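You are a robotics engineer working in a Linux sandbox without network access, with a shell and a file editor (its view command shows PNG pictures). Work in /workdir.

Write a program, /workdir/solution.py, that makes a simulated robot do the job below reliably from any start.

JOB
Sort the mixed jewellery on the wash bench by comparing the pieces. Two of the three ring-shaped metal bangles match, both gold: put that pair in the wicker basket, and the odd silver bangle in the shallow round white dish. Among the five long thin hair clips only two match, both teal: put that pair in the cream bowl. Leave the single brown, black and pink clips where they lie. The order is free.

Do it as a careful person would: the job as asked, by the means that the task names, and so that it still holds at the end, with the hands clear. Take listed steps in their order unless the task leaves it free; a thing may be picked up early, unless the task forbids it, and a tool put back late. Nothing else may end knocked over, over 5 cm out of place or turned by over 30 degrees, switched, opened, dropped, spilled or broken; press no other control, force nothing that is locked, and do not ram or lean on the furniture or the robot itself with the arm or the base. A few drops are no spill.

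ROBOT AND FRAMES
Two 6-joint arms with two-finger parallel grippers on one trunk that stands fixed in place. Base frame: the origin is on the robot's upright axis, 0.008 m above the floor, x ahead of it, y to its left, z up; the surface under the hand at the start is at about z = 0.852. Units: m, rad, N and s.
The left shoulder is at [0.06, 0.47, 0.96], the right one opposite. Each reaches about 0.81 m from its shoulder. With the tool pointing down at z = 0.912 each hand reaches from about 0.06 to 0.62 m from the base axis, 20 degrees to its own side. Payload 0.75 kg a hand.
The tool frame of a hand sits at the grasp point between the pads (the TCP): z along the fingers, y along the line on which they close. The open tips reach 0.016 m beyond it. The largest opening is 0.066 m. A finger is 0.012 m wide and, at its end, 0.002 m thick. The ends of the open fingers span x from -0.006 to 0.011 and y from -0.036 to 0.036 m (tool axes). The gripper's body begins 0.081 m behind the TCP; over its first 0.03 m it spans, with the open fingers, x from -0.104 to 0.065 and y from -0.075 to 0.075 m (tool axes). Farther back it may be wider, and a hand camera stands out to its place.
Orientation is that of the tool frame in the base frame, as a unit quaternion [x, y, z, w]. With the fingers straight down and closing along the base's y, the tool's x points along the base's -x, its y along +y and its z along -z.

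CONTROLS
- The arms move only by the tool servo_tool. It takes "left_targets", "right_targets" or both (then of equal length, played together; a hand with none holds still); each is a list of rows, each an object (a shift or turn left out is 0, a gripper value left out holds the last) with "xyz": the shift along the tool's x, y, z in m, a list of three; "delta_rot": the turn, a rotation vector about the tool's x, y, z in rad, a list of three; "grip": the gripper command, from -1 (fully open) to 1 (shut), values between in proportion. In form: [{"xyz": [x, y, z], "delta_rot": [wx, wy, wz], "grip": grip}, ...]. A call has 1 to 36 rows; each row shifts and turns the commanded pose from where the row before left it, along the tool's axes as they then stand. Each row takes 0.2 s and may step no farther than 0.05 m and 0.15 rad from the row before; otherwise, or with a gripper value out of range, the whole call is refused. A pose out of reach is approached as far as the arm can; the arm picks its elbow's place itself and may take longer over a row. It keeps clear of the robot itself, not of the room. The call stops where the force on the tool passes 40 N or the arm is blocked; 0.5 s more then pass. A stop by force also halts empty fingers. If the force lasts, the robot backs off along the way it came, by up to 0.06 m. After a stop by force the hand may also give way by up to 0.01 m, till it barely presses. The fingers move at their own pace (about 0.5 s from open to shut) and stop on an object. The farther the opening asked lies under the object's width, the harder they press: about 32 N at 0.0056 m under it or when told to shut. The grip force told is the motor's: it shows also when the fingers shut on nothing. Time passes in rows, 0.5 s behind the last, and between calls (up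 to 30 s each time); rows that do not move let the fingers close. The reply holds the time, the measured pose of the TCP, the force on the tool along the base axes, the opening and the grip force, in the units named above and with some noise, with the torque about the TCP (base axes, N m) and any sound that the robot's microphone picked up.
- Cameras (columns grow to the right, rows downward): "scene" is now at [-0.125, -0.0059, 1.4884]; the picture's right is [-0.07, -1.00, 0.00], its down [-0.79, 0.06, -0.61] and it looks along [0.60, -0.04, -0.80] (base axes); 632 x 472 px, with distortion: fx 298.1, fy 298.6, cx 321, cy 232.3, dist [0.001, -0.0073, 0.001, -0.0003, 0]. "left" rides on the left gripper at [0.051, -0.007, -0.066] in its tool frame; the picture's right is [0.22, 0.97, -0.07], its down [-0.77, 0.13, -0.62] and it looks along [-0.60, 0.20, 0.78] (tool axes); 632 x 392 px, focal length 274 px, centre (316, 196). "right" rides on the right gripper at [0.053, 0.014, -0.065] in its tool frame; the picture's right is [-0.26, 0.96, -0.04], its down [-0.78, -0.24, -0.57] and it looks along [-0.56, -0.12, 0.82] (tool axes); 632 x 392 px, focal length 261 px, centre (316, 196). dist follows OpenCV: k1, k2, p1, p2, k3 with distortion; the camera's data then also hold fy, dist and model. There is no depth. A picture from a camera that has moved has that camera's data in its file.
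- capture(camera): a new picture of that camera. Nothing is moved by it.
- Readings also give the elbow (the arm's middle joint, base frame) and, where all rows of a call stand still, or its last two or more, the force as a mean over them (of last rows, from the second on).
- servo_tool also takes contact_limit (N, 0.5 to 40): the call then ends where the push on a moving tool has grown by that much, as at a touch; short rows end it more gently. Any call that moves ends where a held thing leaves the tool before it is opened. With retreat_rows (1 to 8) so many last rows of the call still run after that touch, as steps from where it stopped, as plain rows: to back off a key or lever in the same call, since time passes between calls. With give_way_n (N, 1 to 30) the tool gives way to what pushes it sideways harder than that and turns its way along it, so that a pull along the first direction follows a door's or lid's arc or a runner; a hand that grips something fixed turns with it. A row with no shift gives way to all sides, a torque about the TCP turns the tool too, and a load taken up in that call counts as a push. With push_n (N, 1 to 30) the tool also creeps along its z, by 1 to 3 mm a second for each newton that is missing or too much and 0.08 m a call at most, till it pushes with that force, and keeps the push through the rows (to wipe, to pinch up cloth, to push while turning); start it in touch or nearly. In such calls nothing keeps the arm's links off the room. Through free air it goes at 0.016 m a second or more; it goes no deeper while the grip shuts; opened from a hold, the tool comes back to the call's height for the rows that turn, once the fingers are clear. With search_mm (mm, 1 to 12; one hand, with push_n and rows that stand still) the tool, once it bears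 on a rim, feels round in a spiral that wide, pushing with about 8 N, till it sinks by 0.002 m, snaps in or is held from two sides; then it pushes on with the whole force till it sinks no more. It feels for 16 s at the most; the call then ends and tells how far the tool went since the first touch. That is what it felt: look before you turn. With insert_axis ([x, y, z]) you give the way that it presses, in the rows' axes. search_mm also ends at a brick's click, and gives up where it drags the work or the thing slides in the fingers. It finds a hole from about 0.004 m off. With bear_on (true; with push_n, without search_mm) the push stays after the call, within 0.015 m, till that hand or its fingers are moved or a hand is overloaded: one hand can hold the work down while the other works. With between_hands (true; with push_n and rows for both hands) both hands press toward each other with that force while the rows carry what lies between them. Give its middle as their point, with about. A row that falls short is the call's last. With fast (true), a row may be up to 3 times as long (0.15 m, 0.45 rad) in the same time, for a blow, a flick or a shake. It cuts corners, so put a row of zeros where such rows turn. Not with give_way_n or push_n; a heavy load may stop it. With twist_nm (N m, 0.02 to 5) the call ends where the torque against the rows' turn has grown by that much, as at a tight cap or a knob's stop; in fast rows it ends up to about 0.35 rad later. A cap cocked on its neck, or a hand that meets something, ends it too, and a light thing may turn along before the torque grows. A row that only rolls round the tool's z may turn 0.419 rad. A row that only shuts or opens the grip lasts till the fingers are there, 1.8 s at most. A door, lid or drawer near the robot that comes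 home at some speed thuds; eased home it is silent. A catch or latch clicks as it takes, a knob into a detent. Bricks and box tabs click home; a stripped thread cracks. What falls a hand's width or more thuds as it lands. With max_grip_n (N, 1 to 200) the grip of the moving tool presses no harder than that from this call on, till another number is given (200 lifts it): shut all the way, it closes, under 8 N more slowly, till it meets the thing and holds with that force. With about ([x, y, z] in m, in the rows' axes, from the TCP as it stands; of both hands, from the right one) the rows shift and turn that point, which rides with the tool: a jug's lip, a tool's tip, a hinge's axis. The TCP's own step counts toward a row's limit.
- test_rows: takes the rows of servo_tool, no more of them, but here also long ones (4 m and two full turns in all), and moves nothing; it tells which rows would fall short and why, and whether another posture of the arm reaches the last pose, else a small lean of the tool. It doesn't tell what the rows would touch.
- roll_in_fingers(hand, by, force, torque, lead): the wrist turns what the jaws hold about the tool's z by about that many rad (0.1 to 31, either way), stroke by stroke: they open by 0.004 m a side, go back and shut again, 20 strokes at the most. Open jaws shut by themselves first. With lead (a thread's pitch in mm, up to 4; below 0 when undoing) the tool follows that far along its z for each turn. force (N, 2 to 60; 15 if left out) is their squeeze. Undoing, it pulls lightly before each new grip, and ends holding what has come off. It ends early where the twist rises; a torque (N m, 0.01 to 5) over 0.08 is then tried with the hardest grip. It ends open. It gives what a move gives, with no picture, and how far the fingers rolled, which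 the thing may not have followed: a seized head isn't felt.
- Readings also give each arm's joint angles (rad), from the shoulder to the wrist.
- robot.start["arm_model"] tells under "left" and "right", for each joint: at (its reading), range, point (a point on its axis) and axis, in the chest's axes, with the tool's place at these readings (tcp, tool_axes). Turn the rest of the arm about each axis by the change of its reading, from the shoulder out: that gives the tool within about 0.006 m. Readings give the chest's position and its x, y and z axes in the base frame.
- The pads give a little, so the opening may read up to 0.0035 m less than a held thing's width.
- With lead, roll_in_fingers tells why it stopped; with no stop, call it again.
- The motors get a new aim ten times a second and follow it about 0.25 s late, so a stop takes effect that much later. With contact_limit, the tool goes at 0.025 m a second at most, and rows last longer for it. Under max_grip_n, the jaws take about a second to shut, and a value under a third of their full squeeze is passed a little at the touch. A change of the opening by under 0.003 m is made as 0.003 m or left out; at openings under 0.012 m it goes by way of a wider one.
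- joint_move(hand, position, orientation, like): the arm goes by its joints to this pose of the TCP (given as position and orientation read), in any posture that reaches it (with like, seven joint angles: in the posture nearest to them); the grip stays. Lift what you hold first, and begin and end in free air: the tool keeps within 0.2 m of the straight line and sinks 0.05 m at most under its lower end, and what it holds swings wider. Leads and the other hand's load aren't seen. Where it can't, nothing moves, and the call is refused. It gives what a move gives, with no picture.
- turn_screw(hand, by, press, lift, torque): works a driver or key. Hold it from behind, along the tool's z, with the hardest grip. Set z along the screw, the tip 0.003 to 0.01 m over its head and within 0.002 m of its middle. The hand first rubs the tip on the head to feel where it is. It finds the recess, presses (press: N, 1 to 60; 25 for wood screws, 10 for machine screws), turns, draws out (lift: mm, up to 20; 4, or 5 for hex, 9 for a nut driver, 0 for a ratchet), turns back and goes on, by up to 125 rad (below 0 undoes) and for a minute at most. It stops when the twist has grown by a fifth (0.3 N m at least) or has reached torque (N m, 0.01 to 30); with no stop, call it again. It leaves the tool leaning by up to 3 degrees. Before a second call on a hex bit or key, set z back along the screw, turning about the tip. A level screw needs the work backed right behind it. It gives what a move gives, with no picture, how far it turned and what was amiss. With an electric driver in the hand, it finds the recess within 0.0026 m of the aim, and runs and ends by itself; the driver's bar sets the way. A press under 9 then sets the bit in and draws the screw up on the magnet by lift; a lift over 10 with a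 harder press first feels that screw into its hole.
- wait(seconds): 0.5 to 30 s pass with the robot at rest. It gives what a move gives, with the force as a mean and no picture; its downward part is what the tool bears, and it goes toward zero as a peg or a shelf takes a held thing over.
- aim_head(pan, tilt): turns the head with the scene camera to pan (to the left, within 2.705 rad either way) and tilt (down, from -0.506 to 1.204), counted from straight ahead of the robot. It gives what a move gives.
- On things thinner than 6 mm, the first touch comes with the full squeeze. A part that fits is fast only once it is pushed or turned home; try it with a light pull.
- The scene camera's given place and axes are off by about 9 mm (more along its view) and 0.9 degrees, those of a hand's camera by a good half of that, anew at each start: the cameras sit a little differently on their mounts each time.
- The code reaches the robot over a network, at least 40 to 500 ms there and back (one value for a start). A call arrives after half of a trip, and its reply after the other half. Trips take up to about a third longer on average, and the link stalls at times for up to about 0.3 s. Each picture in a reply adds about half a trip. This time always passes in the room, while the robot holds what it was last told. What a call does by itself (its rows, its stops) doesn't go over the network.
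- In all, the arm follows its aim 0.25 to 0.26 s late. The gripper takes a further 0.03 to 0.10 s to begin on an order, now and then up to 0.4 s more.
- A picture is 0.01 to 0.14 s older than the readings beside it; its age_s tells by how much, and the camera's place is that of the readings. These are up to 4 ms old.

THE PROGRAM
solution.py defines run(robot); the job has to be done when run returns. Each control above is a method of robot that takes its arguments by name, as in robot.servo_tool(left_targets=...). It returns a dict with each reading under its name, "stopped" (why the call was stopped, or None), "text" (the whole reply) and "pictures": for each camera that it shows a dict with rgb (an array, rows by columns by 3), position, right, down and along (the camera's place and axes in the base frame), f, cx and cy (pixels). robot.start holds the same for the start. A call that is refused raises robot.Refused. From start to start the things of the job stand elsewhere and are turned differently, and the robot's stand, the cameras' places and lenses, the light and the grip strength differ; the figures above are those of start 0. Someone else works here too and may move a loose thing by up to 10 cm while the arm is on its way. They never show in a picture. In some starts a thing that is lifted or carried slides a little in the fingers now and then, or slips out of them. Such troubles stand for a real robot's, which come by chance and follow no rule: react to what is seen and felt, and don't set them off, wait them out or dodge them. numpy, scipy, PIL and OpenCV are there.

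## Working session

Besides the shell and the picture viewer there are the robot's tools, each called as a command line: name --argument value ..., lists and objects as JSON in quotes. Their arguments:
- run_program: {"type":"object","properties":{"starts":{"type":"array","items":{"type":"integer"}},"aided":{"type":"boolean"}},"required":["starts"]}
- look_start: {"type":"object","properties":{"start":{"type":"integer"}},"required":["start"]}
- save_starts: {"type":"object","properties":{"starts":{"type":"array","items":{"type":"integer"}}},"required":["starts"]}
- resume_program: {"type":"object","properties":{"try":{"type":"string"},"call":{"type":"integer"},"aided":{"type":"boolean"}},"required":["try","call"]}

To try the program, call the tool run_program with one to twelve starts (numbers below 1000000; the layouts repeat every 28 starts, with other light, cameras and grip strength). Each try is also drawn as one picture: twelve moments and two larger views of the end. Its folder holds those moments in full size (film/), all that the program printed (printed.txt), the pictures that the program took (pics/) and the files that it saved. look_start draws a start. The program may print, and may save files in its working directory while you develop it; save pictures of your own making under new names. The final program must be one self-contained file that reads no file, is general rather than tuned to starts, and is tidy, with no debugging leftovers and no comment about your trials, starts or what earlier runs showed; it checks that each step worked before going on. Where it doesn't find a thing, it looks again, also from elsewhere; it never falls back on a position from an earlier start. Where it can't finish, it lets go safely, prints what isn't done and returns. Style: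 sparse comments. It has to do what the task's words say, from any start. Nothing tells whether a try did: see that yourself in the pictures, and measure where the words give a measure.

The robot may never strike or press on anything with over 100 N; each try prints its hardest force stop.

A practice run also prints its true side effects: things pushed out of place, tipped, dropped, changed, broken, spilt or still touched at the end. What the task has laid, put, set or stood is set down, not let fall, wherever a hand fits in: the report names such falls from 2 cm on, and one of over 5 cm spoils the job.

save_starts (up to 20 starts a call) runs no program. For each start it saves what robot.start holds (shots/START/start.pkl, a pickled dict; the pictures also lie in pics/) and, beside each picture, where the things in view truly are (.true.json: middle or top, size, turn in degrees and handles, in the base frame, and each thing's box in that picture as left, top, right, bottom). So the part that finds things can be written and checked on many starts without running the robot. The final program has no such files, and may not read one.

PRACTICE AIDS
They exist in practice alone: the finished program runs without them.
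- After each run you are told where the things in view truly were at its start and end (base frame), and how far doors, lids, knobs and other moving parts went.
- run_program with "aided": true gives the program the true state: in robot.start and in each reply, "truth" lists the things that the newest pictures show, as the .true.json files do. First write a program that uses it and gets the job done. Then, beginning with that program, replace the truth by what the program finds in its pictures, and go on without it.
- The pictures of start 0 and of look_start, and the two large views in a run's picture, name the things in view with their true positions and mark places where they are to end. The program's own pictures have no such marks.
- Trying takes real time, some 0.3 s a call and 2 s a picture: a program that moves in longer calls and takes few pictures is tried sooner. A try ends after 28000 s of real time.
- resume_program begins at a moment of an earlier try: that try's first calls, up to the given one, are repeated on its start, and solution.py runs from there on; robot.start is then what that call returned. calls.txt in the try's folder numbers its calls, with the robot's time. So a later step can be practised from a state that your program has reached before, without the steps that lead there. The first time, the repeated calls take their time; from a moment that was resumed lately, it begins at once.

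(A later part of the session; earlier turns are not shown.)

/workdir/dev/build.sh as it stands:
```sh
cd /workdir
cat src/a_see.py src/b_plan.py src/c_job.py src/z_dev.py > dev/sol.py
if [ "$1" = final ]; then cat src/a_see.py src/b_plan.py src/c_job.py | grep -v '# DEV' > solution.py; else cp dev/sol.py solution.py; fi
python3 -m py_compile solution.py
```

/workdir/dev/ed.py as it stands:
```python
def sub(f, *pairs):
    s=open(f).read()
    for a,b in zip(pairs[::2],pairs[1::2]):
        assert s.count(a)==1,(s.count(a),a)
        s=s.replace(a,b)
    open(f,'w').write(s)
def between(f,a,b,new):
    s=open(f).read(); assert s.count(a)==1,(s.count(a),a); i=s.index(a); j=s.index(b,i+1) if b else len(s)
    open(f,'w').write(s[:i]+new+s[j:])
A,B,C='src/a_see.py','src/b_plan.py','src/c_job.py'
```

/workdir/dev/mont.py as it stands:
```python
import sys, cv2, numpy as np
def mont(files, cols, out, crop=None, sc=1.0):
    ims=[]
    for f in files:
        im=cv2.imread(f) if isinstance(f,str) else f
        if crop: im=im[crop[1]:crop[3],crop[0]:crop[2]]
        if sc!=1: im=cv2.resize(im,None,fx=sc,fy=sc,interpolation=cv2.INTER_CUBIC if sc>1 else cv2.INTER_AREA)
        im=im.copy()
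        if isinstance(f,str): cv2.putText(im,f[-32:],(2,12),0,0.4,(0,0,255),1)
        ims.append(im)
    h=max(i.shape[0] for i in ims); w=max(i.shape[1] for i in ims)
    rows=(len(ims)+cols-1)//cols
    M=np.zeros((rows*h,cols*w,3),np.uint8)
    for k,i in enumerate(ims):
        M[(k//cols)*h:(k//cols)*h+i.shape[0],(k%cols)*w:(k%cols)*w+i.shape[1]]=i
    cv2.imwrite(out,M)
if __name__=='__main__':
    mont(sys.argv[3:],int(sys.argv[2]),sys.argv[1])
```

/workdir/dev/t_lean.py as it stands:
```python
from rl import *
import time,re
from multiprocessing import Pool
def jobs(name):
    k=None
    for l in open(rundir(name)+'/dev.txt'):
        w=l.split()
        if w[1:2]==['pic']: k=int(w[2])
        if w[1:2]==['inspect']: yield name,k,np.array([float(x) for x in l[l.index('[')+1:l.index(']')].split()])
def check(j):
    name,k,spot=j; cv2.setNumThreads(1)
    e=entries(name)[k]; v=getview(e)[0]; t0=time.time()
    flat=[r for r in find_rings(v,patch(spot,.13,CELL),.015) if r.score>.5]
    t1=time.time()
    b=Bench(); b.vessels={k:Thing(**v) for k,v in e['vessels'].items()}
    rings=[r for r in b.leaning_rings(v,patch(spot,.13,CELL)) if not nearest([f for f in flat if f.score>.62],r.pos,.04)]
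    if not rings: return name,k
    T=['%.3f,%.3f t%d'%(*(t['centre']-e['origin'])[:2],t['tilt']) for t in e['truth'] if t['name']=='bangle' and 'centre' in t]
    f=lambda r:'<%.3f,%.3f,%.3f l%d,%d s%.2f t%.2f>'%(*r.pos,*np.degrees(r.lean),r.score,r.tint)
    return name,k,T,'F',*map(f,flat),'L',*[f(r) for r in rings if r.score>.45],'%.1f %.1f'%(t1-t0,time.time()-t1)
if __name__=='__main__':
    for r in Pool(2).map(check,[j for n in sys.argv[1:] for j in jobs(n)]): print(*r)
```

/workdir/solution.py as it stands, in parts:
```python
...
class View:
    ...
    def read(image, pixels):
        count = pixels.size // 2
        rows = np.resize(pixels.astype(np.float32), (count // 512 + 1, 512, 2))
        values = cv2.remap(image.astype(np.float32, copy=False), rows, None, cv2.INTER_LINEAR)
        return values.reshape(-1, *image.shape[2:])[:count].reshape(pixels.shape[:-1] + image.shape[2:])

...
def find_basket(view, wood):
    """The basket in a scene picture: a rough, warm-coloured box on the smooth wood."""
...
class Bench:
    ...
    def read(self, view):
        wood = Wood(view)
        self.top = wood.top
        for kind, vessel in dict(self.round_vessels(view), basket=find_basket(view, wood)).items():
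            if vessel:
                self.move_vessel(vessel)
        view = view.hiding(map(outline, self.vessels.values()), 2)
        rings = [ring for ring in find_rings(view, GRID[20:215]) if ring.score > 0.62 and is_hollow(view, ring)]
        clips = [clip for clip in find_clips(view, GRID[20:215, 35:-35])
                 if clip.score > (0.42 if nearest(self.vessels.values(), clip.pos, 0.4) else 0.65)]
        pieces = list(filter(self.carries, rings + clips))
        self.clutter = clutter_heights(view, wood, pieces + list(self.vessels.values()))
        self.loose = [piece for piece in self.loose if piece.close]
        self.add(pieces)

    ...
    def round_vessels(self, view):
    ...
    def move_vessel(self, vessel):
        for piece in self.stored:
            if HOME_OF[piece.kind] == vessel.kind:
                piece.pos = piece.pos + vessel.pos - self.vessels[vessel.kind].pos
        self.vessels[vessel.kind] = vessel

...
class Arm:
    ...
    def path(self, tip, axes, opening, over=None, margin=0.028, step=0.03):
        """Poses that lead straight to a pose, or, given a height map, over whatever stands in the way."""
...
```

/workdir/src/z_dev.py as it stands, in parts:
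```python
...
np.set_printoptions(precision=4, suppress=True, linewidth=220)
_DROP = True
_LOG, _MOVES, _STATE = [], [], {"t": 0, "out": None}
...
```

```bash
cd /workdir && cat src/b_plan.py
```

```text
HOVER = 0.028
STAND_OFF = 0.08


@dataclass
class Hold:
    """How a piece sits in the hand: its pose seen from the fingertips, in tool axes."""
    kind: str
    pitch: float
    offset: np.ndarray

    def points(self):
        return outline(Thing(self.kind, np.zeros(3))) @ (turn(1, self.pitch) @ DOWN).T + self.offset


@dataclass
class Grasp:
    arm: "Arm"
    tip: np.ndarray  # in the piece's frame, as are the axes
    axes: np.ndarray
    opening: float
    hold: Hold
    cost: float

    def pose(self, piece):
        return piece.pos + piece.axes @ self.tip, piece.axes @ self.axes


class Space:
    """Signed distance to all that stands on the bench around a place."""

    def __init__(self, heights, middle):
        points = patch(middle * [1, 1, 0], 0.2, CELL)
        heights = heights[cell_of(points)]
        solid = np.where(heights > FLOOR + 0.001, heights, -1)[..., None] > CELL * np.arange(64)
        solid[0, 0, 0] = True
        self.corner = points[0, 0]
        self.field = CELL * np.where(solid, 0.5 - ndimage.distance_transform_edt(solid),
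                                     ndimage.distance_transform_edt(~solid) - 0.5).astype(np.float32)

    def clearance(self, tips, axes, points):
        index = (tips[:, :, None] + axes @ points.T - self.corner[:, None]) / CELL
        return ndimage.map_coordinates(self.field, index.swapaxes(0, 1), order=1, cval=0.1).min(1)


def crowding(clearance):
    return (np.maximum(0, 0.012 - clearance) / 0.006) ** 2 + 0.4 * np.maximum(0, 1 - clearance / 0.03)


def tool_axes(yaw, pitch, roll):
    """Fingers down, pitched about their closing line (camera underneath) and rolled across it."""
    return turn(2, yaw) @ DOWN @ turn(0, roll) @ turn(1, -pitch)


def stand_off(tip, axes):
    """Where the hand waits and its camera has a good view of the place."""
    return tip - STAND_OFF * axes[..., 2] + 0.022 * axes[..., 0] * [1, 1, 0] + 0.012 * UP


def plan_release(arm, hold, start_axes, spots, space):
    """The cheapest pose (cost, tip, axes) from which a held piece settles on one of the spots."""
    ring = hold.kind != "teal"
    yaw, slope, roll, lift, spot = lattice(
        np.radians(np.arange(0, 360, 15)), np.radians([0, -8, 8]), np.radians([0, -8, 8, -16, 16]),
        [0.002, 0.006, 0.010, 0.014, 0.020], np.arange(len(spots))).T
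    axes = tool_axes(yaw, hold.pitch + slope, roll)
    fall = lift + (RING_OUT * np.hypot(slope, roll) if ring else 0.3 * CLIP_LENGTH * np.abs(slope))
    tips = spots[spot.astype(int)] + UP * fall[:, None] - axes @ hold.offset
    cost = arm.approach_strain(tips, axes) + (fall / 0.009) ** 2 + (np.hypot(slope, roll) / 0.4) ** 2
    cost += (0.05 if ring else 0.4) * (3 - (axes * start_axes).sum((1, 2)))
    body, piece = arm.body(release_opening(hold.kind)), hold.points()
    best = (np.inf, None, None)
    order = np.argsort(cost)
    for batch in np.array_split(order, len(order) // 400 + 1):
        if cost[batch[0]] >= best[0]:
            break
        room = np.minimum(space.clearance(tips[batch], axes[batch], body),
                          space.clearance(tips[batch], axes[batch], piece) + 0.006)
        total = cost[batch] + crowding(room)
        if total.min() < best[0]:
            best = (total.min(), tips[batch[total.argmin()]], axes[batch[total.argmin()]])
    return best


def grasp_options(arm, piece, space):
    """The cheapest grasp for each way of holding a piece: a bangle by its wall, a clip across its middle."""
    ring = piece.kind != "teal"
    yaw, roll = lattice(np.radians(np.arange(0, 360, 15 if ring else 180)), np.radians([0, -8, 8, -16, 16, -24, 24])).T
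    along = [-0.036, -0.02, -0.01, 0, 0.01, 0.02, 0.03, 0.036]
    offsets = lattice([0], [-RING_MID, RING_MID], [0]) if ring else lattice(along, [0], [0])
    frame = piece.axes
    options = []
    for offset, pitch in itertools.product(offsets, np.radians([0, -10, 10, -20, 20, 28, 35, 41, 47])):
        axes = tool_axes(yaw, pitch + 0 * yaw, roll)
        # A pitched finger bears on a bangle's wall behind its tip.
        to_piece = offset - [0.008 * np.sin(pitch) * ring, 0, 0]
        corner = 0.005 * abs(np.sin(pitch))
        # A clip is held by its thin lower plate, of which leaning fingers get less.
        aslant = np.maximum(np.abs(roll), np.abs(np.arcsin((frame @ axes)[:, 2, 1])))
        leaning = ((pitch / 0.65) ** 2 + (aslant / 0.3) ** 2) * (1 if ring else 4)
        grasps = []
        for opening in ((0.026, 0.020) if ring else (0.032, 0.023)):
            rise = corner + (opening / 2 + 0.002) * np.abs(np.sin(roll))
            lateral = np.outer((rise - 0.006) * np.tan(roll), [0, 1, 0])
            tips = (turn(2, yaw) @ (lateral - to_piece)[..., None])[..., 0] + UP * rise[:, None]
            placed, turned, body = piece.pos + tips @ frame.T, frame @ axes, arm.body(opening)
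            room = np.min([space.clearance(at, turned, body)
                           for at in (placed, placed + HOVER * UP, stand_off(placed, turned))], 0)
            room = np.minimum(room, placed[:, 2] + (turned[:, 2] @ body[body[:, 2] < -0.06].T).min(1))
            cost = (arm.approach_strain(placed, turned) + crowding(room) + leaning
                    + (offset[0] / 0.02) ** 2 + 0.5 * (opening < 0.025))
            hold = Hold(piece.kind, pitch, turn(1, pitch) @ DOWN @ (to_piece - UP * corner))
            grasps.append(Grasp(arm, tips[cost.argmin()], axes[cost.argmin()], opening, hold, cost.min()))
        options.append(min(grasps, key=lambda grasp: grasp.cost))
    return [grasp for grasp in options if np.isfinite(grasp.cost)]


def plan_transfer(arms, piece, spots, heights):
    """The grasp that is cheapest together with its release on one of the spots, or None."""
    # Beside a clip, vessels count as solid, so that no finger comes down inside one.
    filled = 0.04 * ndimage.binary_fill_holes(heights > 0.035) * (piece.kind == "teal" and not piece.pos[2])
    here, there = Space(np.maximum(heights, filled), piece.pos), Space(heights, spots.mean(0))
    options = [grasp for arm in arms for grasp in grasp_options(arm, piece, here)]
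    best = None
    for grasp in sorted(options, key=lambda grasp: grasp.cost):
        if best and grasp.cost >= best.cost:
            break
        grasp.cost += plan_release(grasp.arm, grasp.hold, grasp.pose(piece)[1], spots, there)[0]
        if grasp.cost < (best.cost if best else np.inf):
            best = grasp
    return best


def way_out(piece, heights):
    """The direction that takes a piece away from what it nearly touches (zero if it lies free), and how far to go."""
    room = CELL * ndimage.distance_transform_edt(heights <= FLOOR)
    points, ways = outline(piece), circle(16)
    nearness = np.exp(-room[cell_of(points + 0.01 * ways[:, None])] / 0.008).sum(1)
    way = ways[nearness.argmin()] * (room[cell_of(points)].min() < 0.014)
    shortest = 0.016 * (piece.kind == "teal" and way.any())
    clear = [far for far in shortest + 0.014 * np.arange(4) if heights[cell_of(points + far * way)].max() < 0.03]
    return way, clear[0] if clear and not piece.pos[2] else shortest


def release_opening(kind):
    return 0.020 if kind == "teal" else 0.014


def resting_spots(vessel, occupied):
    """Where a piece may come to rest in a vessel; the first of a pair leaves room for the second."""
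    if vessel.kind == "basket":
        local = lattice(np.array([-0.04, 0.04]) * vessel.scale, [0, -0.012, 0.012], [FLOOR])
        return vessel.pos + local @ vessel.axes.T
    if vessel.kind == "bowl":
        return vessel.pos + UP * CLIP_REST["bowl"] + (circle(6) * 0.011 if occupied else np.zeros((1, 3)))
    return vessel.pos[None] + UP * (FLOOR if vessel.kind == "dish" else 0.0)


def viewpoints(vessel):
    """Places to look down from, to see into a vessel and under its rim on each side."""
    half = np.abs(outline(vessel) - vessel.pos).max(0)
    return vessel.pos + np.array([[0, 0, 0], [1, 0, 0], [0, -1, 0], [0, 1, 0], [-1, 0, 0]]) * (half + 0.065)


class Blocked(Exception):
    """A move ended before its goal."""


class Arm:
    """One arm, moved by the point between its fingertips, in the bench frame."""

    def __init__(self, robot, side, origin):
        self.robot, self.side, self.origin = robot, side, origin
        model = robot.start["arm_model"][side]
        shoulder, elbow, wrist = np.array(model["point"])[[1, 3, 5]]
        self.shoulder = shoulder + robot.start["chest position"]
        self.span = np.linalg.norm(elbow - shoulder) + np.linalg.norm(wrist - elbow)
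        self.hand = np.linalg.norm(model["tcp"] - wrist) + TIP[2]
        self.note(robot.start)
        self.aim = (self.tcp, self.axes)
        camera = View(robot.start["pictures"][side], 0)
        self.camera_axes = camera.axes @ self.axes
        self.camera_pos = (camera.pos - self.tcp) @ self.axes
        self.camera_shift = np.zeros(3)
        self.hold = None
        self.parked = False
        self.calibrated = False
        self.failed_poses = []

    def note(self, reply):
        self.tcp = np.array(reply[self.side + "_position"])
        self.axes = Rotation.from_quat(reply[self.side + "_orientation"]).as_matrix()
        self.opening = reply[self.side + "_opening"]
        self.elbow = np.array(reply[self.side + "_elbow"])
        self.push = reply[self.side + "_wrist_force"][2]

    @property
    def tip(self):
        return self.tcp + self.axes @ TIP - self.origin

    @property
    def aimed_tip(self):
        return self.aim[0] + self.aim[1] @ TIP - self.origin

    def body(self, opening):
        """Points on the hand's surface in tool axes, seen from between the fingertips."""
        parts = []
        for back in (0, 0.007, 0.014, 0.022, 0.031, 0.042, 0.054, 0.07):
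            width, thickness = min(0.005 + 0.36 * back, 0.026), min(0.002 + 0.45 * back, 0.027)
            parts.append(lattice([-width, 0, width], np.array([-1, 1]) * (opening / 2 + thickness), [-back]))
            parts.append(lattice([-width, width], np.array([-1, 1]) * (opening / 2 + 0.08 * back), [-back]))
        camera = self.camera_pos + self.camera_shift - 0.009 * self.camera_axes[2] - TIP
        parts += [lattice([-0.023, 0.02], np.linspace(-0.075, 0.075, 7), [-0.092]),
                  lattice([-0.035, 0.032], np.linspace(-0.075, 0.075, 5), [-0.118]),
                  lattice([-0.11, -0.085, -0.06], [-0.025, 0.025], [-0.112]),
                  lattice([-0.035, 0.035], [-0.035, 0.035], [-0.16, -0.21]),
                  camera + lattice(*[[-0.009, 0.009]] * 3) @ self.camera_axes]
        return np.vstack(parts)

    def hulls(self):
        """Point sets whose hulls hold the fingers, the hand, the forearm and what is held."""
        body = self.body(self.opening)
        parts = [body[body[:, 2] > -0.071], body[body[:, 2] < -0.069]] + ([self.hold.points()] if self.hold else [])
        joints = np.array([self.tip - self.hand * self.axes[:, 2], self.elbow - self.origin])
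        return [self.tip + part @ self.axes.T for part in parts] + [np.vstack(joints[:, None] + lattice(*[[-0.03, 0.03]] * 3))]

    def to_wrist(self, tips, axes):
        return tips + self.origin - self.hand * axes[..., 2] - self.shoulder

    def strain(self, tips, axes):
        """Cost of poses for the arm: it grows toward the joints' limits and is infinite beyond."""
        wrist = self.to_wrist(tips, axes)
        stretch = np.linalg.norm(wrist, axis=1)
        heading = np.arctan2(wrist[:, 1], wrist[:, 0])
        slope = np.arcsin(wrist[:, 2] / stretch) - np.arccos(np.minimum(stretch / self.span, 1))
        forearm = (turn(2, heading) @ turn(1, -slope))[..., 0]
        bend = np.arccos(np.clip((forearm * axes[..., 2]).sum(1), -1, 1))
        hinge = np.cross(forearm, axes[..., 2])
        twist = np.abs(np.arctan2((hinge * axes[..., 0]).sum(1), (hinge * axes[..., 1]).sum(1)))
        able = (stretch < self.span - 0.008) & (bend > 0.3) & (bend < 2.1) & (twist < 2.7)
        return np.where(able, (np.maximum(0, stretch - self.span + 0.06) / 0.03) ** 2 + 0.08 * twist ** 2, np.inf)

    def approach_strain(self, tips, axes):
        cost = np.maximum(self.strain(tips + HOVER * UP, axes), self.strain(stand_off(tips, axes), axes))
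        for tip, failed in self.failed_poses:
            cost += 3.0 * (apart(tips, tip) < 0.02) * ((axes * failed).sum((1, 2)) > 2.95)
        return cost

    def coordinates(self, tip, axes):
        """A pose as tip, lean and yaw, with the yaw on the side that the wrist can turn to."""
        hinge = np.cross(-UP, axes[:, 2])
        lean = hinge * np.arccos(np.clip(-axes[2, 2], -1, 1)) / max(np.linalg.norm(hinge), 1e-9)
        level = Rotation.from_rotvec(-lean).as_matrix() @ axes @ DOWN
        wrist = self.to_wrist(tip, axes)
        heading = np.arctan2(wrist[1], wrist[0])
        return np.r_[tip, lean, heading + wrap(np.arctan2(level[1, 0], level[0, 0]) - heading)]

    def within_reach(self, tip, axes):
        wrist = self.to_wrist(tip, axes)
        farthest = np.sqrt(max((self.span - 0.003) ** 2 - wrist[2] ** 2, 0.01))
        return tip - wrist * [1, 1, 0] * max(0.0, 1 - farthest / np.hypot(*wrist[:2]))

    def reaches(self, tip, axes):
        return apart(self.within_reach(tip + HOVER * UP, axes), tip) == 0

    def sag(self, tips):
        """How far below a path the hand trails: more the farther out it is, but not while it reaches outward."""
        radius = apart(tips + self.origin, self.shoulder)
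        return 0.08 * radius ** 3 * np.clip(1 - (radius - np.minimum.accumulate(radius)) / 0.08, 0, 1)

    def send(self, poses, opening=None, **options):
        """Goes through poses; tells whether the arm could reach them all."""
        rows = []
        for tip, axes in poses:
            tcp = self.within_reach(tip, axes) + self.origin - axes @ TIP
            spin = Rotation.from_matrix(self.aim[1].T @ axes).as_rotvec()
            count = int(max(np.linalg.norm(tcp - self.aim[0]) / 0.045, np.linalg.norm(spin) / 0.148)) + 1
            for k in range(count):
                facing = self.aim[1] @ Rotation.from_rotvec(spin * k / count).as_matrix()
                rows.append({"xyz": ((tcp - self.aim[0]) @ facing / count).tolist(), "delta_rot": (spin / count).tolist()})
            self.aim = (tcp, axes)
        if opening is not None:
            rows = [dict(row, grip=float(np.clip(1 - 2 * opening / FULL_OPEN, -1, 1))) for row in rows]
        self.parked = False
        for first in range(0, len(rows), 36):
            try:
                reply = self.robot.servo_tool(**{self.side + "_targets": rows[first:first + 36]}, **options)
                self.note(reply)
            except self.robot.Refused as refusal:
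                reply = {"stopped": f"refused: {refusal}"}
            [dev("RESYNC", l) for l in reply.get("text", "").split("\n") if "out of reach" in l]  # DEV
            # A stop or a shortfall ends the call, and the next rows count from where the hand has got to.
            if reply["stopped"] or any(float(by) > 0.01 for by in re.findall(r"short by (\d+\.\d+) m", reply["text"])):
                self.aim = (self.tcp, self.axes)
                if reply["stopped"]:
                    raise Blocked(reply["stopped"])
                return False
        return True

    def path(self, tip, axes, opening, over=None, margin=0.028, step=0.03):
        """Poses that lead straight to a pose, or, given a height map, over whatever stands in the way."""
        start, end = self.coordinates(self.aimed_tip, self.aim[1]), self.coordinates(tip, axes)
        count = int(max(np.linalg.norm((end - start)[:3]) / step, np.linalg.norm((end - start)[3:]) / 0.13)) + 1
        line = np.linspace(start, end, count + 1)
        tips, turns = line[:, :3], Rotation.from_rotvec(line[:, 3:6]).as_matrix() @ turn(2, line[:, 6]) @ DOWN
        poses = list(zip(tips, turns))[1:]
        if over is not None:
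            body = self.body(max(self.opening, opening or 0))
            points = tips[:, None] + np.vstack([body, self.hold.points() if self.hold else body]) @ turns.swapaxes(1, 2)
            lift = (cv2.dilate(over, disc(0.012 / CELL))[cell_of(points)] + margin - points[..., 2]).max(1)
            lift = np.maximum(ndimage.maximum_filter1d(lift, 3) + self.sag(tips), 0)
            if lift.any():
                poses = list(zip(tips + UP * lift[:, None], turns)) + poses[-1:]
        return poses

    def move(self, tip, axes, opening=None, **way):
        if not any(self.send(self.path(tip, axes, opening, **way), opening) for _ in range(3)):
            raise Blocked("out of reach")

    def shift(self, by, opening=None):
        self.send([(self.aimed_tip + by, self.aim[1])], opening)

    def ease(self, by):
        """Aims above where the hand is: a few millimetres end its pressing, a centimetre just lifts it."""
        self.send([(self.tip + UP * by, self.axes)])

    def centre(self, tip):
        """Works off the soft joints' sideways lag, aiming higher when the arm draws in, since it then sags."""
        for _ in range(3):
            error = (tip - self.tip) * [1, 1, 0]
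            if np.linalg.norm(error) < 0.0015 or apart(self.aimed_tip + error, tip) > 0.02:
                break
            inward = apart(self.tip + self.origin, self.shoulder) - apart(tip + self.origin, self.shoulder)
            self.shift(error + UP * max(0.0, min(1.5 * inward, tip[2] + HOVER + 0.015 - self.aimed_tip[2])))

    def lower(self, tip, beyond, relief=0.004):
        """Steps down to a place, or as far beyond it; tells whether it met something, and then just touches it."""
        stalled, free_push = 0.0, None
        for _ in range(30):
            height = self.tip[2]
            if height < tip[2] - beyond + 0.001:
                break
            step = float(np.clip(height - tip[2] - 0.005, 0.0025, 0.008))
            drift = np.clip(0.6 * (tip - self.tip) * [1, 1, 0], -0.002, 0.002) * (stalled == 0 and apart(tip, self.tip) > 0.0015)
            self.shift(drift - UP * step)
            sunk = height - self.tip[2]
            if sunk > 0.5 * step and (free_push is None or self.push < free_push + 6):
                stalled, free_push = 0.0, self.push
                continue
            stalled += max(step - sunk, 0.001)
            if free_push is None:
                met = stalled > 0.018 or self.push > 22
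            else:
                met = stalled > 0.008 or self.push - free_push > (3 if stalled > 0.0035 else 9)
            # The joints' friction stalls the hand too, but without much push.
            if met and (self.push > 8 or self.tip[2] - self.aimed_tip[2] > 0.012):
                self.ease(relief)
                return True
        return False

    def withdraw(self, all_the_way=True):
        tip, axes = np.r_[self.aimed_tip[:2], self.tip[2]], self.aim[1]
        sag = max(self.sag(tip[None])[0], 0.01)
        path = [tip + UP * (HOVER + sag) * part / 3 for part in (1, 2, 3)]
        if all_the_way:
            path.extend(np.linspace(path[-1], stand_off(tip, axes) + sag * UP, 4)[1:])
        self.send([(point, axes) for point in path])

    def grip(self, opening, force=200):
        """Opens or shuts the fingers, lifting them a little if they catch."""
        for _ in range(3):
            try:
                return self.send([(self.aimed_tip, self.aim[1])] * 2, opening, max_grip_n=force)
            except Blocked:
                self.ease(0.01)

    def take(self, width):
        """Shuts the fingers with their tips on the surface, for a deep hold; tells whether they hold that width."""
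        self.grip(width + 0.006, force=5)
        self.lower(self.tip - 0.002 * UP, 0.008, relief=-0.002)
        self.grip(0.0)
        for relief in (0.004, 0.012):
            if self.opening > width + 0.0045:
                self.ease(relief)
                self.grip(0.0)
        dev("shut", self.opening)  # DEV
        return 0.4 * width < self.opening < width + 0.008

    def look(self):
        """A hand camera picture in the bench frame, with the fingers and what they hold masked."""
        picture = self.robot.capture(camera=self.side)["pictures"][self.side]
        view = View(picture, self.axes @ self.camera_shift - self.origin)
        self.tcp = np.array(picture["position"]) - self.axes @ self.camera_pos
        view = view.hiding([self.tcp - self.origin + ((FINGER + [0, self.opening / 2, 0]) * [1, side, 1]) @ self.axes.T
                            for side in (1, -1)], 4)
        return view.hiding([self.tip + self.hold.points() @ self.axes.T], 8) if self.hold else view

    def calibrate(self):
        """Finds how the hand camera really sits from where it sees the open fingers."""
        best = 0.0
        for _ in range(3):
            self.grip(FULL_OPEN)
            view = View(self.robot.capture(camera=self.side)["pictures"][self.side], 0)
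            shift, score = camera_error(view, self.tcp, self.axes, self.opening)
            dev("calibrate", self.side, shift, score)  # DEV
            if score > best:
                best, self.camera_shift, self.camera_pos = score, shift, (view.pos - self.tcp) @ self.axes
            if score > 0.4:
                break
            self.shift(np.array([0.03, 0.0, 0.0]))
        self.calibrated = True
```

```bash
cd /workdir && python3 dev/brief.py 38:135 | cut -c1-220 | head -120
```

```text
== runs/038_start135
7 gold 0.345,0.143 l p10 r0 c0.22 .90 .83 T0,0,3 shut4 rel0.1 set1,-2,-1 .71
64 gold 0.429,0.172 l p20 r0 c0.50 .87 .81 T-1,-1,2 shut4 rel0.2 LOST@98.8
98 teal 0.430,-0.324 r p-10 r-8 c3.83 .73 .77 T-1,0,-2 shut12 rel0.8 LOST@133.7
133 teal 0.485,-0.223 r p0 r0 c0.94 .79 .80 T0,-1,2 shut12 rel0.7 rim4,1,-8(0.75) set0,0,1 cov1.3
186 teal 0.404,-0.279 r p-10 r8 c5.24 .79 .77 T-1,2,0 shut9 rel3.6 rim4,-2,-10(0.69) set0,0,5 cov2.5
242 silver 0.545,-0.127 r p47 r0 c9.07 .74 .76 T2,1,1 shut4 rel6.8 LOST@288.5 rim0,0,0(0.00) I1 rim8,8,-8(0.17) I0 rim6,-2,-11(0.66) I1 rim0,0,0(0.00) I0 rim0,0,0(0.00) I0 rim44,-21,-1(0.03) I0 rim28,28,-2(0.28) I0 rim10
407 silver 0.558,-0.271 r p41 r-24 c26.4 .60 .69 T1,1,-3 shut4 rel7.9 rim3,3,-4(0.79) set1,1,1 .71 rim0,0,0(0.00) I1 rim8,8,-8(0.16) I1 rim6,-2,-10(0.66) I1 rim0,0,0(0.00) I0 rim0,0,0(0.00) I0 rim8,9,-8(0.23) I1 rim23,26
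```

```bash
cd /workdir && grep -n -E "pic |inspect|survey" runs/038_start135/dev.txt | cut -c1-260 | sed -n 1,140p; cat dev/t_insp.py; cat dev/rl.py
```

```text
3:   3.8   pic 0 left
7:   7.8   pic 1 right
9:   7.8   pic 2 scene
10:   7.8 survey <bowl 0.368,-0.179,0.000 y0 k1.04 s0.90 t-0.01> <dish 0.594,-0.006,0.000 y0 k1.02 s0.97 t-0.00> <basket 0.376,0.005,0.000 y0 k1.10 s0.55 t0.00> <gold 0.345,0.143,0.000 y0 k1.00 s0.83 t-0.33> <gold 0.430,0.172,0.000 y0 k1.00 s0.81 t-0.22> <silv
13:  14.7   pic 3 left {ngle 0.407,0.185,-0.001 y-102 t0} {ngle 0.328,0.159,-0.001 y-80 t0}
15:  14.7   pic 4 scene
20:  17.8   pic 5 left {ngle 0.423,0.174,0.002 y-102 t0} {ngle 0.344,0.148,0.002 y-80 t0}
46:  38.6   pic 6 scene
50:  41.8   pic 7 scene
56:  46.1   pic 8 scene
73:  60.8   pic 9 left {ngle 0.335,-0.001,0.005 y-125 t0}
76:  64.3   pic 10 scene
77:  64.3 survey <bowl 0.368,-0.179,0.000 y0 k1.04 s0.90 t-0.01> <dish 0.594,-0.006,0.000 y0 k1.02 s0.97 t-0.00> <basket 0.376,0.005,0.000 y0 k1.10 s0.57 t0.00> <gold 0.429,0.172,0.000 y0 k1.00 s0.82 t-0.23> <silver 0.545,-0.127,0.000 y0 k1.00 s0.74 t0.04> <te
80:  69.1   pic 11 left {ngle 0.425,0.174,-0.001 y-102 t0}
84:  71.1   pic 12 left {ngle 0.426,0.177,-0.001 y-102 t0}
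108:  90.5   pic 13 scene
114:  98.8   pic 14 scene
115:  98.8 survey <bowl 0.368,-0.180,0.000 y0 k1.04 s0.90 t-0.01> <dish 0.594,-0.006,0.000 y0 k1.02 s0.97 t-0.00> <basket 0.376,0.005,0.000 y0 k1.10 s0.56 t0.00> <silver 0.545,-0.127,0.000 y0 k1.00 s0.75 t0.04> <teal 0.430,-0.324,0.000 y4 k1.00 s0.83 t0.01> <t
119: 103.3   pic 15 right {clip 0.474,-0.215,-0.002 y-95 t0} {clip 0.424,-0.314,-0.002 y5 t0} {clip 0.416,-0.358,-0.002 y-154 t0}
124: 105.9   pic 16 right {clip 0.478,-0.224,-0.002 y-95 t0} {clip 0.428,-0.323,-0.002 y5 t0} {clip 0.420,-0.367,-0.002 y-154 t0}
151: 126.5   pic 17 scene
157: 133.7   pic 18 scene
158: 133.7 survey <bowl 0.368,-0.180,0.000 y0 k1.05 s0.91 t-0.01> <dish 0.594,-0.006,0.000 y0 k1.02 s0.97 t-0.00> <basket 0.376,0.005,0.000 y0 k1.10 s0.56 t0.00> <silver 0.543,-0.127,0.000 y0 k1.00 s0.76 t0.03> <teal 0.485,-0.223,0.000 y79 k1.00 s0.65 t-0.01> 
162: 138.4   pic 19 right {clip 0.481,-0.220,-0.001 y-95 t0} {clip 0.406,-0.273,-0.001 y-7 t90}
167: 141.3   pic 20 right {clip 0.482,-0.224,-0.001 y-95 t0} {clip 0.407,-0.277,-0.001 y-7 t90} {ngle 0.541,-0.133,-0.001 y-78 t0}
197: 165.5   pic 21 scene
201: 168.3   pic 22 scene
203: 168.3   pic 23 right {clip 0.368,-0.183,0.060 y-120 t2} {clip 0.403,-0.273,-0.002 y-7 t90} {bowl 0.370,-0.181,-0.002 y-112 t0}
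208: 171.7   pic 24 scene
222: 183.8   pic 25 right {clip 0.365,-0.184,0.023 y-121 t5} {clip 0.401,-0.274,0.002 y-7 t90} {clip 0.273,-0.274,0.002 y90 t0} {bowl 0.366,-0.184,0.002 y-112 t0}
225: 186.6   pic 26 scene
226: 186.6 survey <bowl 0.366,-0.182,0.000 y0 k1.06 s0.90 t-0.00> <dish 0.594,-0.006,0.000 y0 k1.02 s0.97 t-0.00> <basket 0.376,0.005,0.000 y0 k1.10 s0.56 t0.00> <silver 0.545,-0.127,0.000 y0 k1.00 s0.76 t0.04> <teal 0.404,-0.279,0.000 y176 k1.00 s0.57 t-0.02>
229: 192.8   pic 27 right {clip 0.404,-0.276,-0.002 y-7 t90} {clip 0.421,-0.366,-0.002 y-154 t0}
236: 197.3   pic 28 right {clip 0.402,-0.274,-0.002 y-7 t90} {clip 0.419,-0.364,-0.002 y-154 t0}
266: 221.7   pic 29 scene
270: 224.3   pic 30 scene
272: 224.3   pic 31 right {clip 0.366,-0.182,0.020 y-121 t5} {clip 0.368,-0.183,0.075 y-17 t92} {bowl 0.367,-0.182,-0.001 y-112 t0}
276: 226.7   pic 32 scene
292: 240.3   pic 33 right {clip 0.362,-0.181,0.024 y-122 t7} {clip 0.366,-0.188,0.035 y-19 t94} {bowl 0.365,-0.181,0.004 y-112 t0}
295: 242.9   pic 34 scene
296: 242.9 survey <bowl 0.364,-0.181,0.000 y0 k1.06 s0.85 t-0.00> <dish 0.594,-0.006,0.000 y0 k1.02 s0.97 t-0.00> <basket 0.376,0.005,0.000 y0 k1.10 s0.56 t0.00> <silver 0.545,-0.127,0.000 y0 k1.00 s0.74 t0.04>
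299: 253.3   pic 35 right {clip 0.370,-0.182,0.019 y-122 t7} {clip 0.374,-0.189,0.030 y-19 t94} {ngle 0.542,-0.128,-0.001 y-78 t0} {bowl 0.373,-0.182,-0.001 y-112 t0}
304: 256.5   pic 36 right {ngle 0.542,-0.129,-0.001 y-78 t0}
331: 279.3   pic 37 scene
337: 288.5   pic 38 scene
338: 288.5 survey <bowl 0.364,-0.181,0.000 y0 k1.06 s0.85 t-0.00> <dish 0.594,-0.006,0.000 y0 k1.02 s0.97 t-0.00> <basket 0.376,0.005,0.000 y0 k1.10 s0.57 t0.00>
341: 293.3   pic 39 left {ngle 0.348,0.129,-0.015 y-176 t90} {ngle 0.336,-0.001,0.005 y-125 t0}
343: 293.3 inspect [0.376 0.005 0.   ] <gold 0.336,-0.007,0.006 y0 k1.00 s0.72 t-0.63> 2
345: 306.1   pic 40 left {dish 0.592,-0.002,-0.001 y-77 t0}
347: 306.1 inspect [0.5616 0.005  0.    ] 2
350: 323.8   pic 41 right {clip 0.365,-0.182,0.019 y-122 t7} {clip 0.369,-0.189,0.030 y-19 t94} {bowl 0.368,-0.182,-0.001 y-112 t0}
352: 323.8 inspect [ 0.376  -0.1477  0.    ] <silver 0.334,0.002,0.006 y0 k1.00 s0.66 t-0.09> 2
355: 339.8   pic 42 left {ngle 0.348,0.132,-0.015 y-176 t90}
357: 339.8 inspect [0.376  0.1577 0.    ] 2
359: 351.2   pic 43 left
361: 351.2 inspect [0.1904 0.005  0.    ] 2
363: 367.5   pic 44 left {dish 0.593,-0.003,-0.001 y-77 t0}
365: 367.5 inspect [ 0.5945 -0.006   0.    ] 2
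368: 388.2   pic 45 left {dish 0.598,-0.004,-0.001 y-77 t0}
370: 388.2 inspect [ 0.7144 -0.006   0.    ] 2
373: 407.6   pic 46 right {ngle 0.558,-0.266,-0.002 y-172 t173}
375: 407.6 inspect [ 0.5945 -0.1259  0.    ] <silver 0.558,-0.271,0.000 y0 k1.00 s0.77 t0.28> 2
378: 433.8   pic 47 right {ngle 0.557,-0.270,-0.002 y-172 t173}
385: 438.8   pic 48 right {ngle 0.554,-0.271,-0.006 y-172 t173}
413: 461.6   pic 49 scene
417: 466.5   pic 50 scene
419: 466.5   pic 51 right {ngle 0.561,-0.059,0.065 y-98 t177} {dish 0.596,-0.005,-0.001 y-77 t0}
423: 469.6   pic 52 scene
432: 478.9   pic 53 right {ngle 0.590,-0.007,0.006 y-102 t180} {dish 0.591,-0.008,0.001 y-81 t0}
435: 482.7   pic 54 scene
436: 482.7 survey <bowl 0.364,-0.181,0.000 y0 k1.06 s0.85 t-0.00> <dish 0.590,-0.008,0.000 y0 k1.03 s0.86 t0.01> <basket 0.376,0.005,0.000 y0 k1.10 s0.56 t0.00>
438: 487.6   pic 55 left {ngle 0.348,0.129,-0.015 y-176 t90} {ngle 0.336,-0.001,0.005 y-125 t0}
440: 487.6 inspect [0.376 0.005 0.   ] <gold 0.336,-0.006,0.006 y0 k1.00 s0.71 t-0.65> 2
442: 500.8   pic 56 left {ngle 0.587,-0.002,0.004 y-102 t180} {dish 0.588,-0.003,-0.001 y-81 t0}
444: 500.8 inspect [0.5616 0.005  0.    ] <silver 0.591,-0.007,0.006 y0 k1.00 s0.82 t-0.02> 2
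447: 518.4   pic 57 right {clip 0.365,-0.182,0.019 y-122 t7} {clip 0.369,-0.189,0.030 y-19 t94} {bowl 0.368,-0.182,-0.001 y-112 t0}
449: 518.4 inspect [ 0.376  -0.1477  0.    ] <silver 0.334,-0.004,0.006 y0 k1.00 s0.68 t-0.06> 2
452: 534.8   pic 58 left {ngle 0.348,0.132,-0.015 y-176 t90}
454: 534.8 inspect [0.376  0.1577 0.    ] 2
456: 546.5   pic 59 left
458: 546.5 inspect [0.1904 0.005  0.    ] 2
460: 560.2   pic 60 left {ngle 0.588,-0.003,0.004 y-102 t180} {dish 0.589,-0.004,-0.001 y-81 t0}
462: 560.2 inspect [ 0.5898 -0.008   0.    ] <silver 0.591,-0.006,0.006 y0 k1.00 s0.85 t-0.00> 2
464: 572.2   pic 61 left {ngle 0.593,-0.004,0.004 y-102 t180} {dish 0.594,-0.005,-0.001 y-81 t0}
466: 572.2 inspect [ 0.7103 -0.008   0.    ] <silver 0.598,-0.004,0.006 y0 k1.00 s0.81 t-0.02> 2
469: 591.7   pic 62 right
471: 591.7 inspect [ 0.5898 -0.1285  0.    ] <silver 0.580,0.001,0.006 y0 k1.00 s0.75 t-0.03> 2
474: 610.4   pic 63 left
476: 610.4 inspect [0.5898 0.1125 0.    ] 2
478: 622.6   pic 64 left
480: 622.6 inspect [ 0.4693 -0.008   0.    ] <silver 0.590,-0.012,0.006 y0 k1.00 s0.71 t-0.01> <gold 0.331,-0.007,0.006 y0 k1.00 s0.68 t-0.69> 2
483: 638.2   pic 65 right {clip 0.364,-0.182,0.019 y-122 t7} {clip 0.368,-0.189,0.030 y-19 t94} {bowl 0.367,-0.182,-0.001 y-112 t0}
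485: 638.2 inspect [ 0.3641 -0.1811  0.    ] 2
487: 652.1   pic 66 right
489: 652.1 inspect [ 0.4925 -0.1811  0.    ] 2
491: 666.9   pic 67 right {clip 0.368,-0.193,0.030 y-19 t94} {clip 0.419,-0.366,-0.001 y-154 t0}
493: 666.9 inspect [ 0.3641 -0.3095  0.    ] 2
495: 680.4   pic 68 right {ngle 0.338,-0.005,0.005 y-125 t0} {clip 0.364,-0.179,0.019 y-122 t7} {clip 0.368,-0.186,0.030 y-19 t94} {bowl 0.367,-0.179,-0.001 y-112 t0}
497: 680.4 inspect [ 0.3641 -0.0527  0.    ] <gold 0.336,-0.006,0.006 y0 k1.00 s0.75 t-0.35> 2
499: 694.1   pic 69 right {clip 0.360,-0.181,0.019 y-122 t7} {clip 0.364,-0.188,0.030 y-19 t94} {bowl 0.363,-0.181,-0.001 y-112 t0}
501: 694.1 inspect [ 0.2357 -0.1811  0.    ] 2
503: 705.9   pic 70 right
505: 705.9 inspect [ 0.3  -0.45  0.  ] 2
507: 717.1   pic 71 right
509: 717.1 inspect [ 0.5  -0.45  0.  ] 2
511: 730.2   pic 72 right {clip 0.362,-0.184,0.019 y-122 t7} {clip 0.366,-0.191,0.030 y-19 t94} {clip 0.272,-0.274,-0.001 y90 t0} {bowl 0.365,-0.184,-0.001 y-112 t0}
513: 730.2 inspect [ 0.3  -0.25  0.  ] 2
515: 743.2   pic 73 right
517: 743.2 inspect [ 0.5  -0.25  0.  ] 2
520: 757.4   pic 74 left
522: 757.4 inspect [0.3  0.25 0.  ] 2
524: 767.8   pic 75 left
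526: 767.8 inspect [0.5  0.25 0.  ] 2
528: 779.9   pic 76 left {clip 0.393,0.435,-0.001 y-107 t0}
530: 779.9 inspect [0.3  0.45 0.  ] 2
532: 789.7   pic 77 left
534: 789.7 inspect [0.5  0.45 0.  ] 2
from rl import *
from multiprocessing import Pool
from t_lean import jobs
def check(j):
    name,k,spot=j; cv2.setNumThreads(1)
    L=entries(name); e=L[k]; v=getview(e)[0]
    b=Bench(); b.vessels={k:Thing(**v) for k,v in e['vessels'].items()}; b.top[:]=True; b.top[:40]=False
    b.inspect(v,spot)
    T=['%.3f,%.3f t%d'%(*(t['centre']-e['origin'])[:2],t['tilt']) for t in e['truth'] or [] if t['name']=='bangle' and 'centre' in t]
    f=lambda r:'<%s %.3f,%.3f,%.3f l%d,%d s%.2f>'%(r.kind,*r.pos,*np.degrees(r.lean),r.score)
    return name,k,T,'loose',*map(f,b.loose),'stored',*[s.kind for s in b.stored]
if __name__=='__main__':
    J=[]
    for a in sys.argv[1:]:
        n,ks=(a.split('/')+[''])[:2]
        J+=[j for j in jobs(n) if not ks or str(j[1]) in ks.split(',')]
    for r in Pool(2).map(check,J): print(*r)
import sys,glob,pickle,json; sys.path[:0]=['dev']
from mont import *
from sol import *; import sol
def rundir(n): return glob.glob('runs/%03d_start%s'%(int(str(n).split(':')[0]),(str(n).split(':')+['*'])[1]))[0]
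_C={}
def entries(n):
    if n not in _C:
        d=rundir(n); L=pickle.load(open(d+'/log.pkl','rb'))
        F=sorted(glob.glob(d+'/pics/*.png')); F=F[len(F)-len(L):]
        for e,f in zip(L,F): e['file']=f; assert e['cam'] in f
        _C[n]=L
    return _C[n]
def getview(e):
    pic=dict(e['pic'],rgb=cv2.imread(e['file'])[...,::-1].copy())
    if e['cam']=='scene': return View(pic,-UP*.86),pic
    v=View(pic,e['axes']@e['shift']-e['origin'])
    tcp=np.array(pic['position'])-e['axes']@e['campos']
    v=v.hiding([tcp-e['origin']+((FINGER+[0,e['opening']/2,0])*[1,s,1])@e['axes'].T for s in (1,-1)],4)
    v.tcp=tcp-e['origin']
    return v,pic
def draw(im,v,t,col=(0,0,255)):
    for p in v.project(outline(t)): cv2.circle(im,(int(p[0]),int(p[1])),1,col,-1)
if __name__=='__main__':
    L=entries(sys.argv[1]); ims=[]
    for k in sys.argv[2:]:
        im=cv2.imread(L[int(k)]['file']); cv2.putText(im,k,(4,22),0,.8,(0,0,255),2); ims.append(im)
    mont(ims,2 if len(ims)<5 else 3,'dev/m0.png',sc=1 if len(ims)<5 else .8)
```

```bash
cd /workdir && python3 dev/rl.py 38:135 39 42 14 74
```

```text
(no output)
```

View /workdir/dev/m0.png

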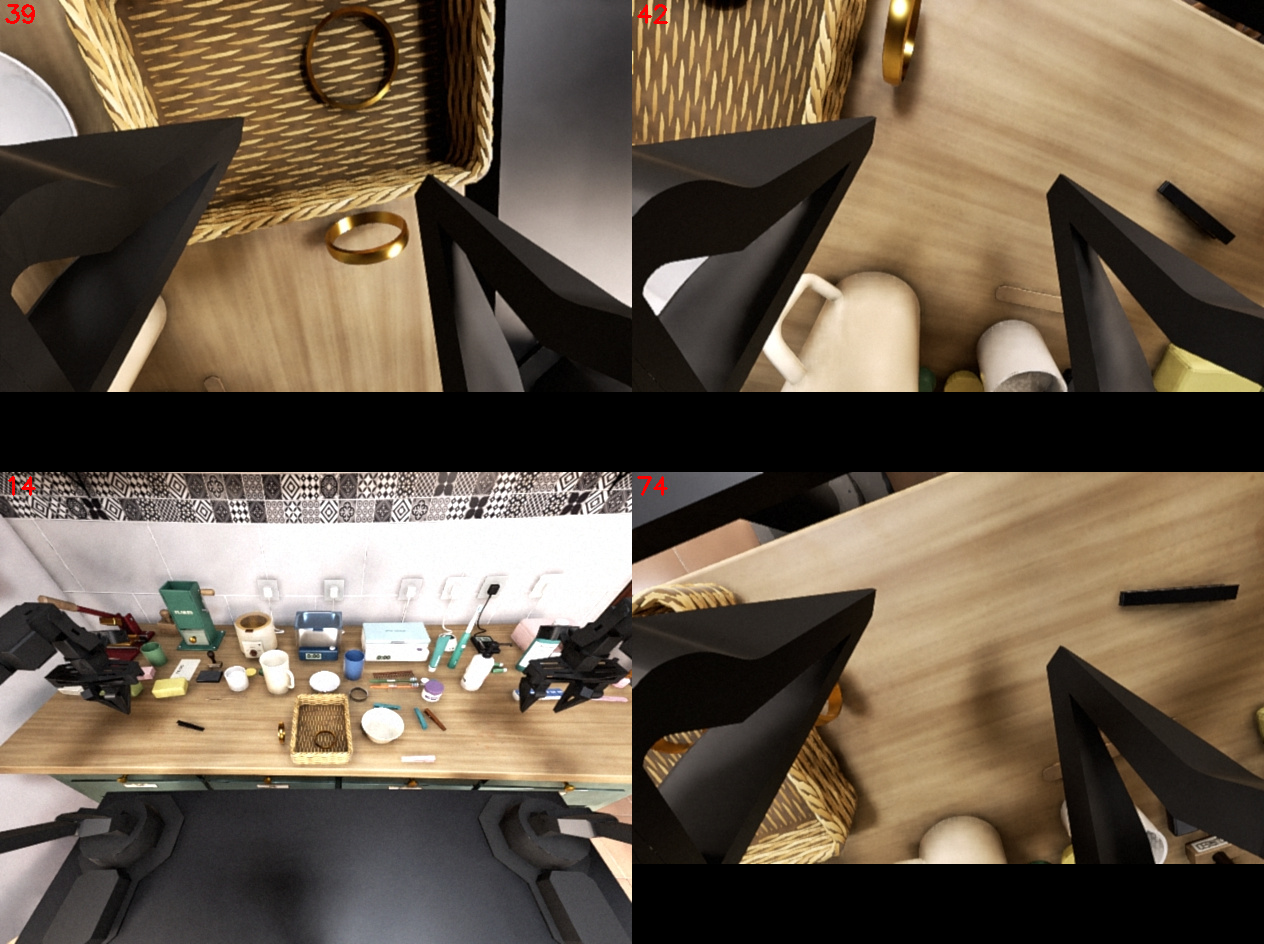

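```bash
cd /workdir && ls runs/031_start200 && grep -l "slipped" runs/*/printed.txt | tr '\n' ' '; echo; for d in runs/02[5-9]_* runs/03[01]_*; do if grep -q -E "slipped|early" $d/printed.txt; then echo "== $d"; cat $d/printed.txt | cut -c1-200; fi; done; ls -d runs/02[5-9]_* runs/03[01]_* | wc -l
```

```text
calls.txt
dev.txt
film
film.png
log.pkl
moves.pkl
pics
printed.txt
solution.py
runs/008_start1/printed.txt runs/010_start17/printed.txt runs/010_start8/printed.txt runs/011_start11/printed.txt runs/011_start17/printed.txt runs/017_start11/printed.txt runs/017_start17/printed.txt runs/018_start27/printed.txt runs/019_start38/printed.txt runs/019_start47/printed.txt runs/022_start43/printed.txt runs/026_start101/printed.txt runs/026_start44/printed.txt runs/026_start47/printed.txt runs/028_start90/printed.txt runs/031_start200/printed.txt runs/034_start110/printed.txt runs/034_start111/printed.txt runs/034_start112/printed.txt runs/034_start113/printed.txt runs/034_start114/printed.txt runs/034_start115/printed.txt runs/034_start128/printed.txt runs/034_start129/printed.txt runs/038_start113/printed.txt runs/038_start130/printed.txt runs/038_start131/printed.txt runs/038_start132/printed.txt runs/038_start133/printed.txt runs/038_start134/printed.txt runs/038_start135/printed.txt runs/038_start136/printed.txt 
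== runs/026_start101
A move ended early: stopped in row 3 (right hand): the held thing left the tool; the commanded pose is now the measured one
The teal clip slipped out of the fingers.
All five pieces are sorted.
== runs/026_start44
A move ended early: stopped in row 6 (right hand): the held thing left the tool; the commanded pose is now the measured one
The teal clip slipped out of the fingers.
All five pieces are sorted.
== runs/026_start47
A move ended early: stopped in row 8 (right hand): the held thing left the tool; the commanded pose is now the measured one
The teal clip slipped out of the fingers.
All five pieces are sorted.
== runs/028_start90
A move ended early: stopped in row 5 (right hand): the held thing left the tool; the commanded pose is now the measured one
The teal clip slipped out of the fingers.
All five pieces are sorted.
== runs/031_start200
A move ended early: stopped in row 11 (right hand): the held thing left the tool; the commanded pose is now the measured one
The silver bangle slipped out of the fingers.
Not done: silver bangles seen in the dish: 0 of 1.
55
```

```bash
cd /workdir && sed -i 's/^_DROP = True/_DROP = False/' src/z_dev.py && sh dev/build.sh final && wc -l solution.py && grep -n -E "dev\(|DEV|truth|open\(|pickle" solution.py; python3 -m pyflakes solution.py 2>&1 | head; python3 - <<'E'
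import ast,collections,re
src=open('/workdir/solution.py').read()
t=ast.parse(src)
defs=[n.name for n in ast.walk(t) if isinstance(n,(ast.FunctionDef,ast.ClassDef))]
for n in t.body:
    if isinstance(n,ast.Assign):
        for x in ast.walk(n.targets[0]):
            if isinstance(x,ast.Name): defs.append(x.id)
    if isinstance(n,(ast.Import,ast.ImportFrom)):
        defs+=[a.asname or a.name for a in n.names]
for d in defs:
    if len(re.findall(r'\b'+d+r'\b',src))<2: print('unused',d)
# unused locals / args / attrs
for f in ast.walk(t):
    if isinstance(f,ast.FunctionDef):
        st={x.id for x in ast.walk(f) if isinstance(x,ast.Name) and isinstance(x.ctx,ast.Store)}|{a.arg for a in f.args.args}
        ld={x.id for x in ast.walk(f) if isinstance(x,ast.Name) and isinstance(x.ctx,ast.Load)}
        u=st-ld-{'_','self'}
        if u: print(f.name,u)
sa={x.attr for x in ast.walk(t) if isinstance(x,ast.Attribute) and isinstance(x.ctx,ast.Store)}
la={x.attr for x in ast.walk(t) if isinstance(x,ast.Attribute) and isinstance(x.ctx,ast.Load)}
print(sa-la)
print(max(map(len,src.split('\n'))))
E
grep -n "#" solution.py | cut -c1-170
```

```text
1504 solution.py
python3.13: No module named pyflakes
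read {'kind'}
set()
134
34:# Corners of one finger in the tool frame, y counted from its pad; the first five are its outline.
51:    pos: np.ndarray  # middle of its underside
56:    close: bool = False  # known from a hand camera rather than from the scene camera
57:    lean: tuple = (0.0, 0.0)  # about x and y
288:        # A hand leans by some degrees more or less than it reads, so the bench seems tilted.
439:    # A held bangle hides much of the dish, so there a far match can't be trusted.
543:    # The foot of a thing takes on the colour of the wood.
549:    # Tall crockery may have a handle that juts out beyond its foot.
613:                # Seen edge on, a bangle can't be told from a piece of rim.
624:            # A bangle mirrors the vessel that it lies in, so there the count tells more than its tint.
649:        # The bowl is the wider and the creamier of the two.
767:    tip: np.ndarray  # in the piece's frame, as are the axes
843:        # A pitched finger bears on a bangle's wall behind its tip.
846:        # A clip is held by its thin lower plate, of which leaning fingers get less.
868:    # Beside a clip, vessels count as solid, so that no finger comes down inside one.
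1039:            # A stop or a shortfall ends the call, and the next rows count from where the hand has got to.
1102:            # The joints' friction stalls the hand too, but without much push.
1376:        # A large offset is the cameras' error only if the scene camera still sees the piece in its place.
1406:        # Fingers that stop high stand on something, and would drag it along if they shut.
1456:                # A clip sits at the very fingertips, so it is carried low.
```

```bash
cd /workdir && python3 - <<'E'
import sys; sys.path.insert(0,'dev')
from ed import *
sub(A,'''        for kind, vessel in dict(self.round_vessels(view), basket=find_basket(view, wood)).items():
            if vessel:
                self.move_vessel(vessel)
''','''        for vessel in filter(None, [*self.round_vessels(view).values(), find_basket(view, wood)]):
            self.move_vessel(vessel)
''')
E
sh dev/build.sh final && grep -n "filter(None" solution.py; cat dev/ends.py; md5sum solution.py
```

```text
569:        for vessel in filter(None, [*self.round_vessels(view).values(), find_basket(view, wood)]):
import sys,glob,cv2,json,numpy as np
sys.path[:0]=['dev']
from mont import *
ims=[]
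for a in sys.argv[1:]:
    r,s=(a.split(':')+['*'])[:2]
    for d in sorted(glob.glob('runs/%03d_start%s'%(int(r),s))):
        f=sorted(glob.glob(d+'/pics/*scene*.png'))[-1]
        im=cv2.imread(f); c=json.load(open(f[:-4]+'.json'))
        ax=np.array([c[k] for k in('right','down','along')]); l=ax@(np.array([.43,0,.88])-c['position'])
        u,v=int(l[0]/l[2]*c['f']+c['cx']),int(l[1]/l[2]*c['f']+c['cy'])
        im=cv2.resize(im[v-62:v+63,u-100:u+100],None,fx=2.2,fy=2.2,interpolation=cv2.INTER_CUBIC)
        cv2.putText(im,d[5:],(4,16),0,.55,(0,0,255),2); ims.append(im)
mont(ims,3,'dev/m0.png',sc=1)
2b53785bc6693059c92b25712c4d5c8b  solution.py
```

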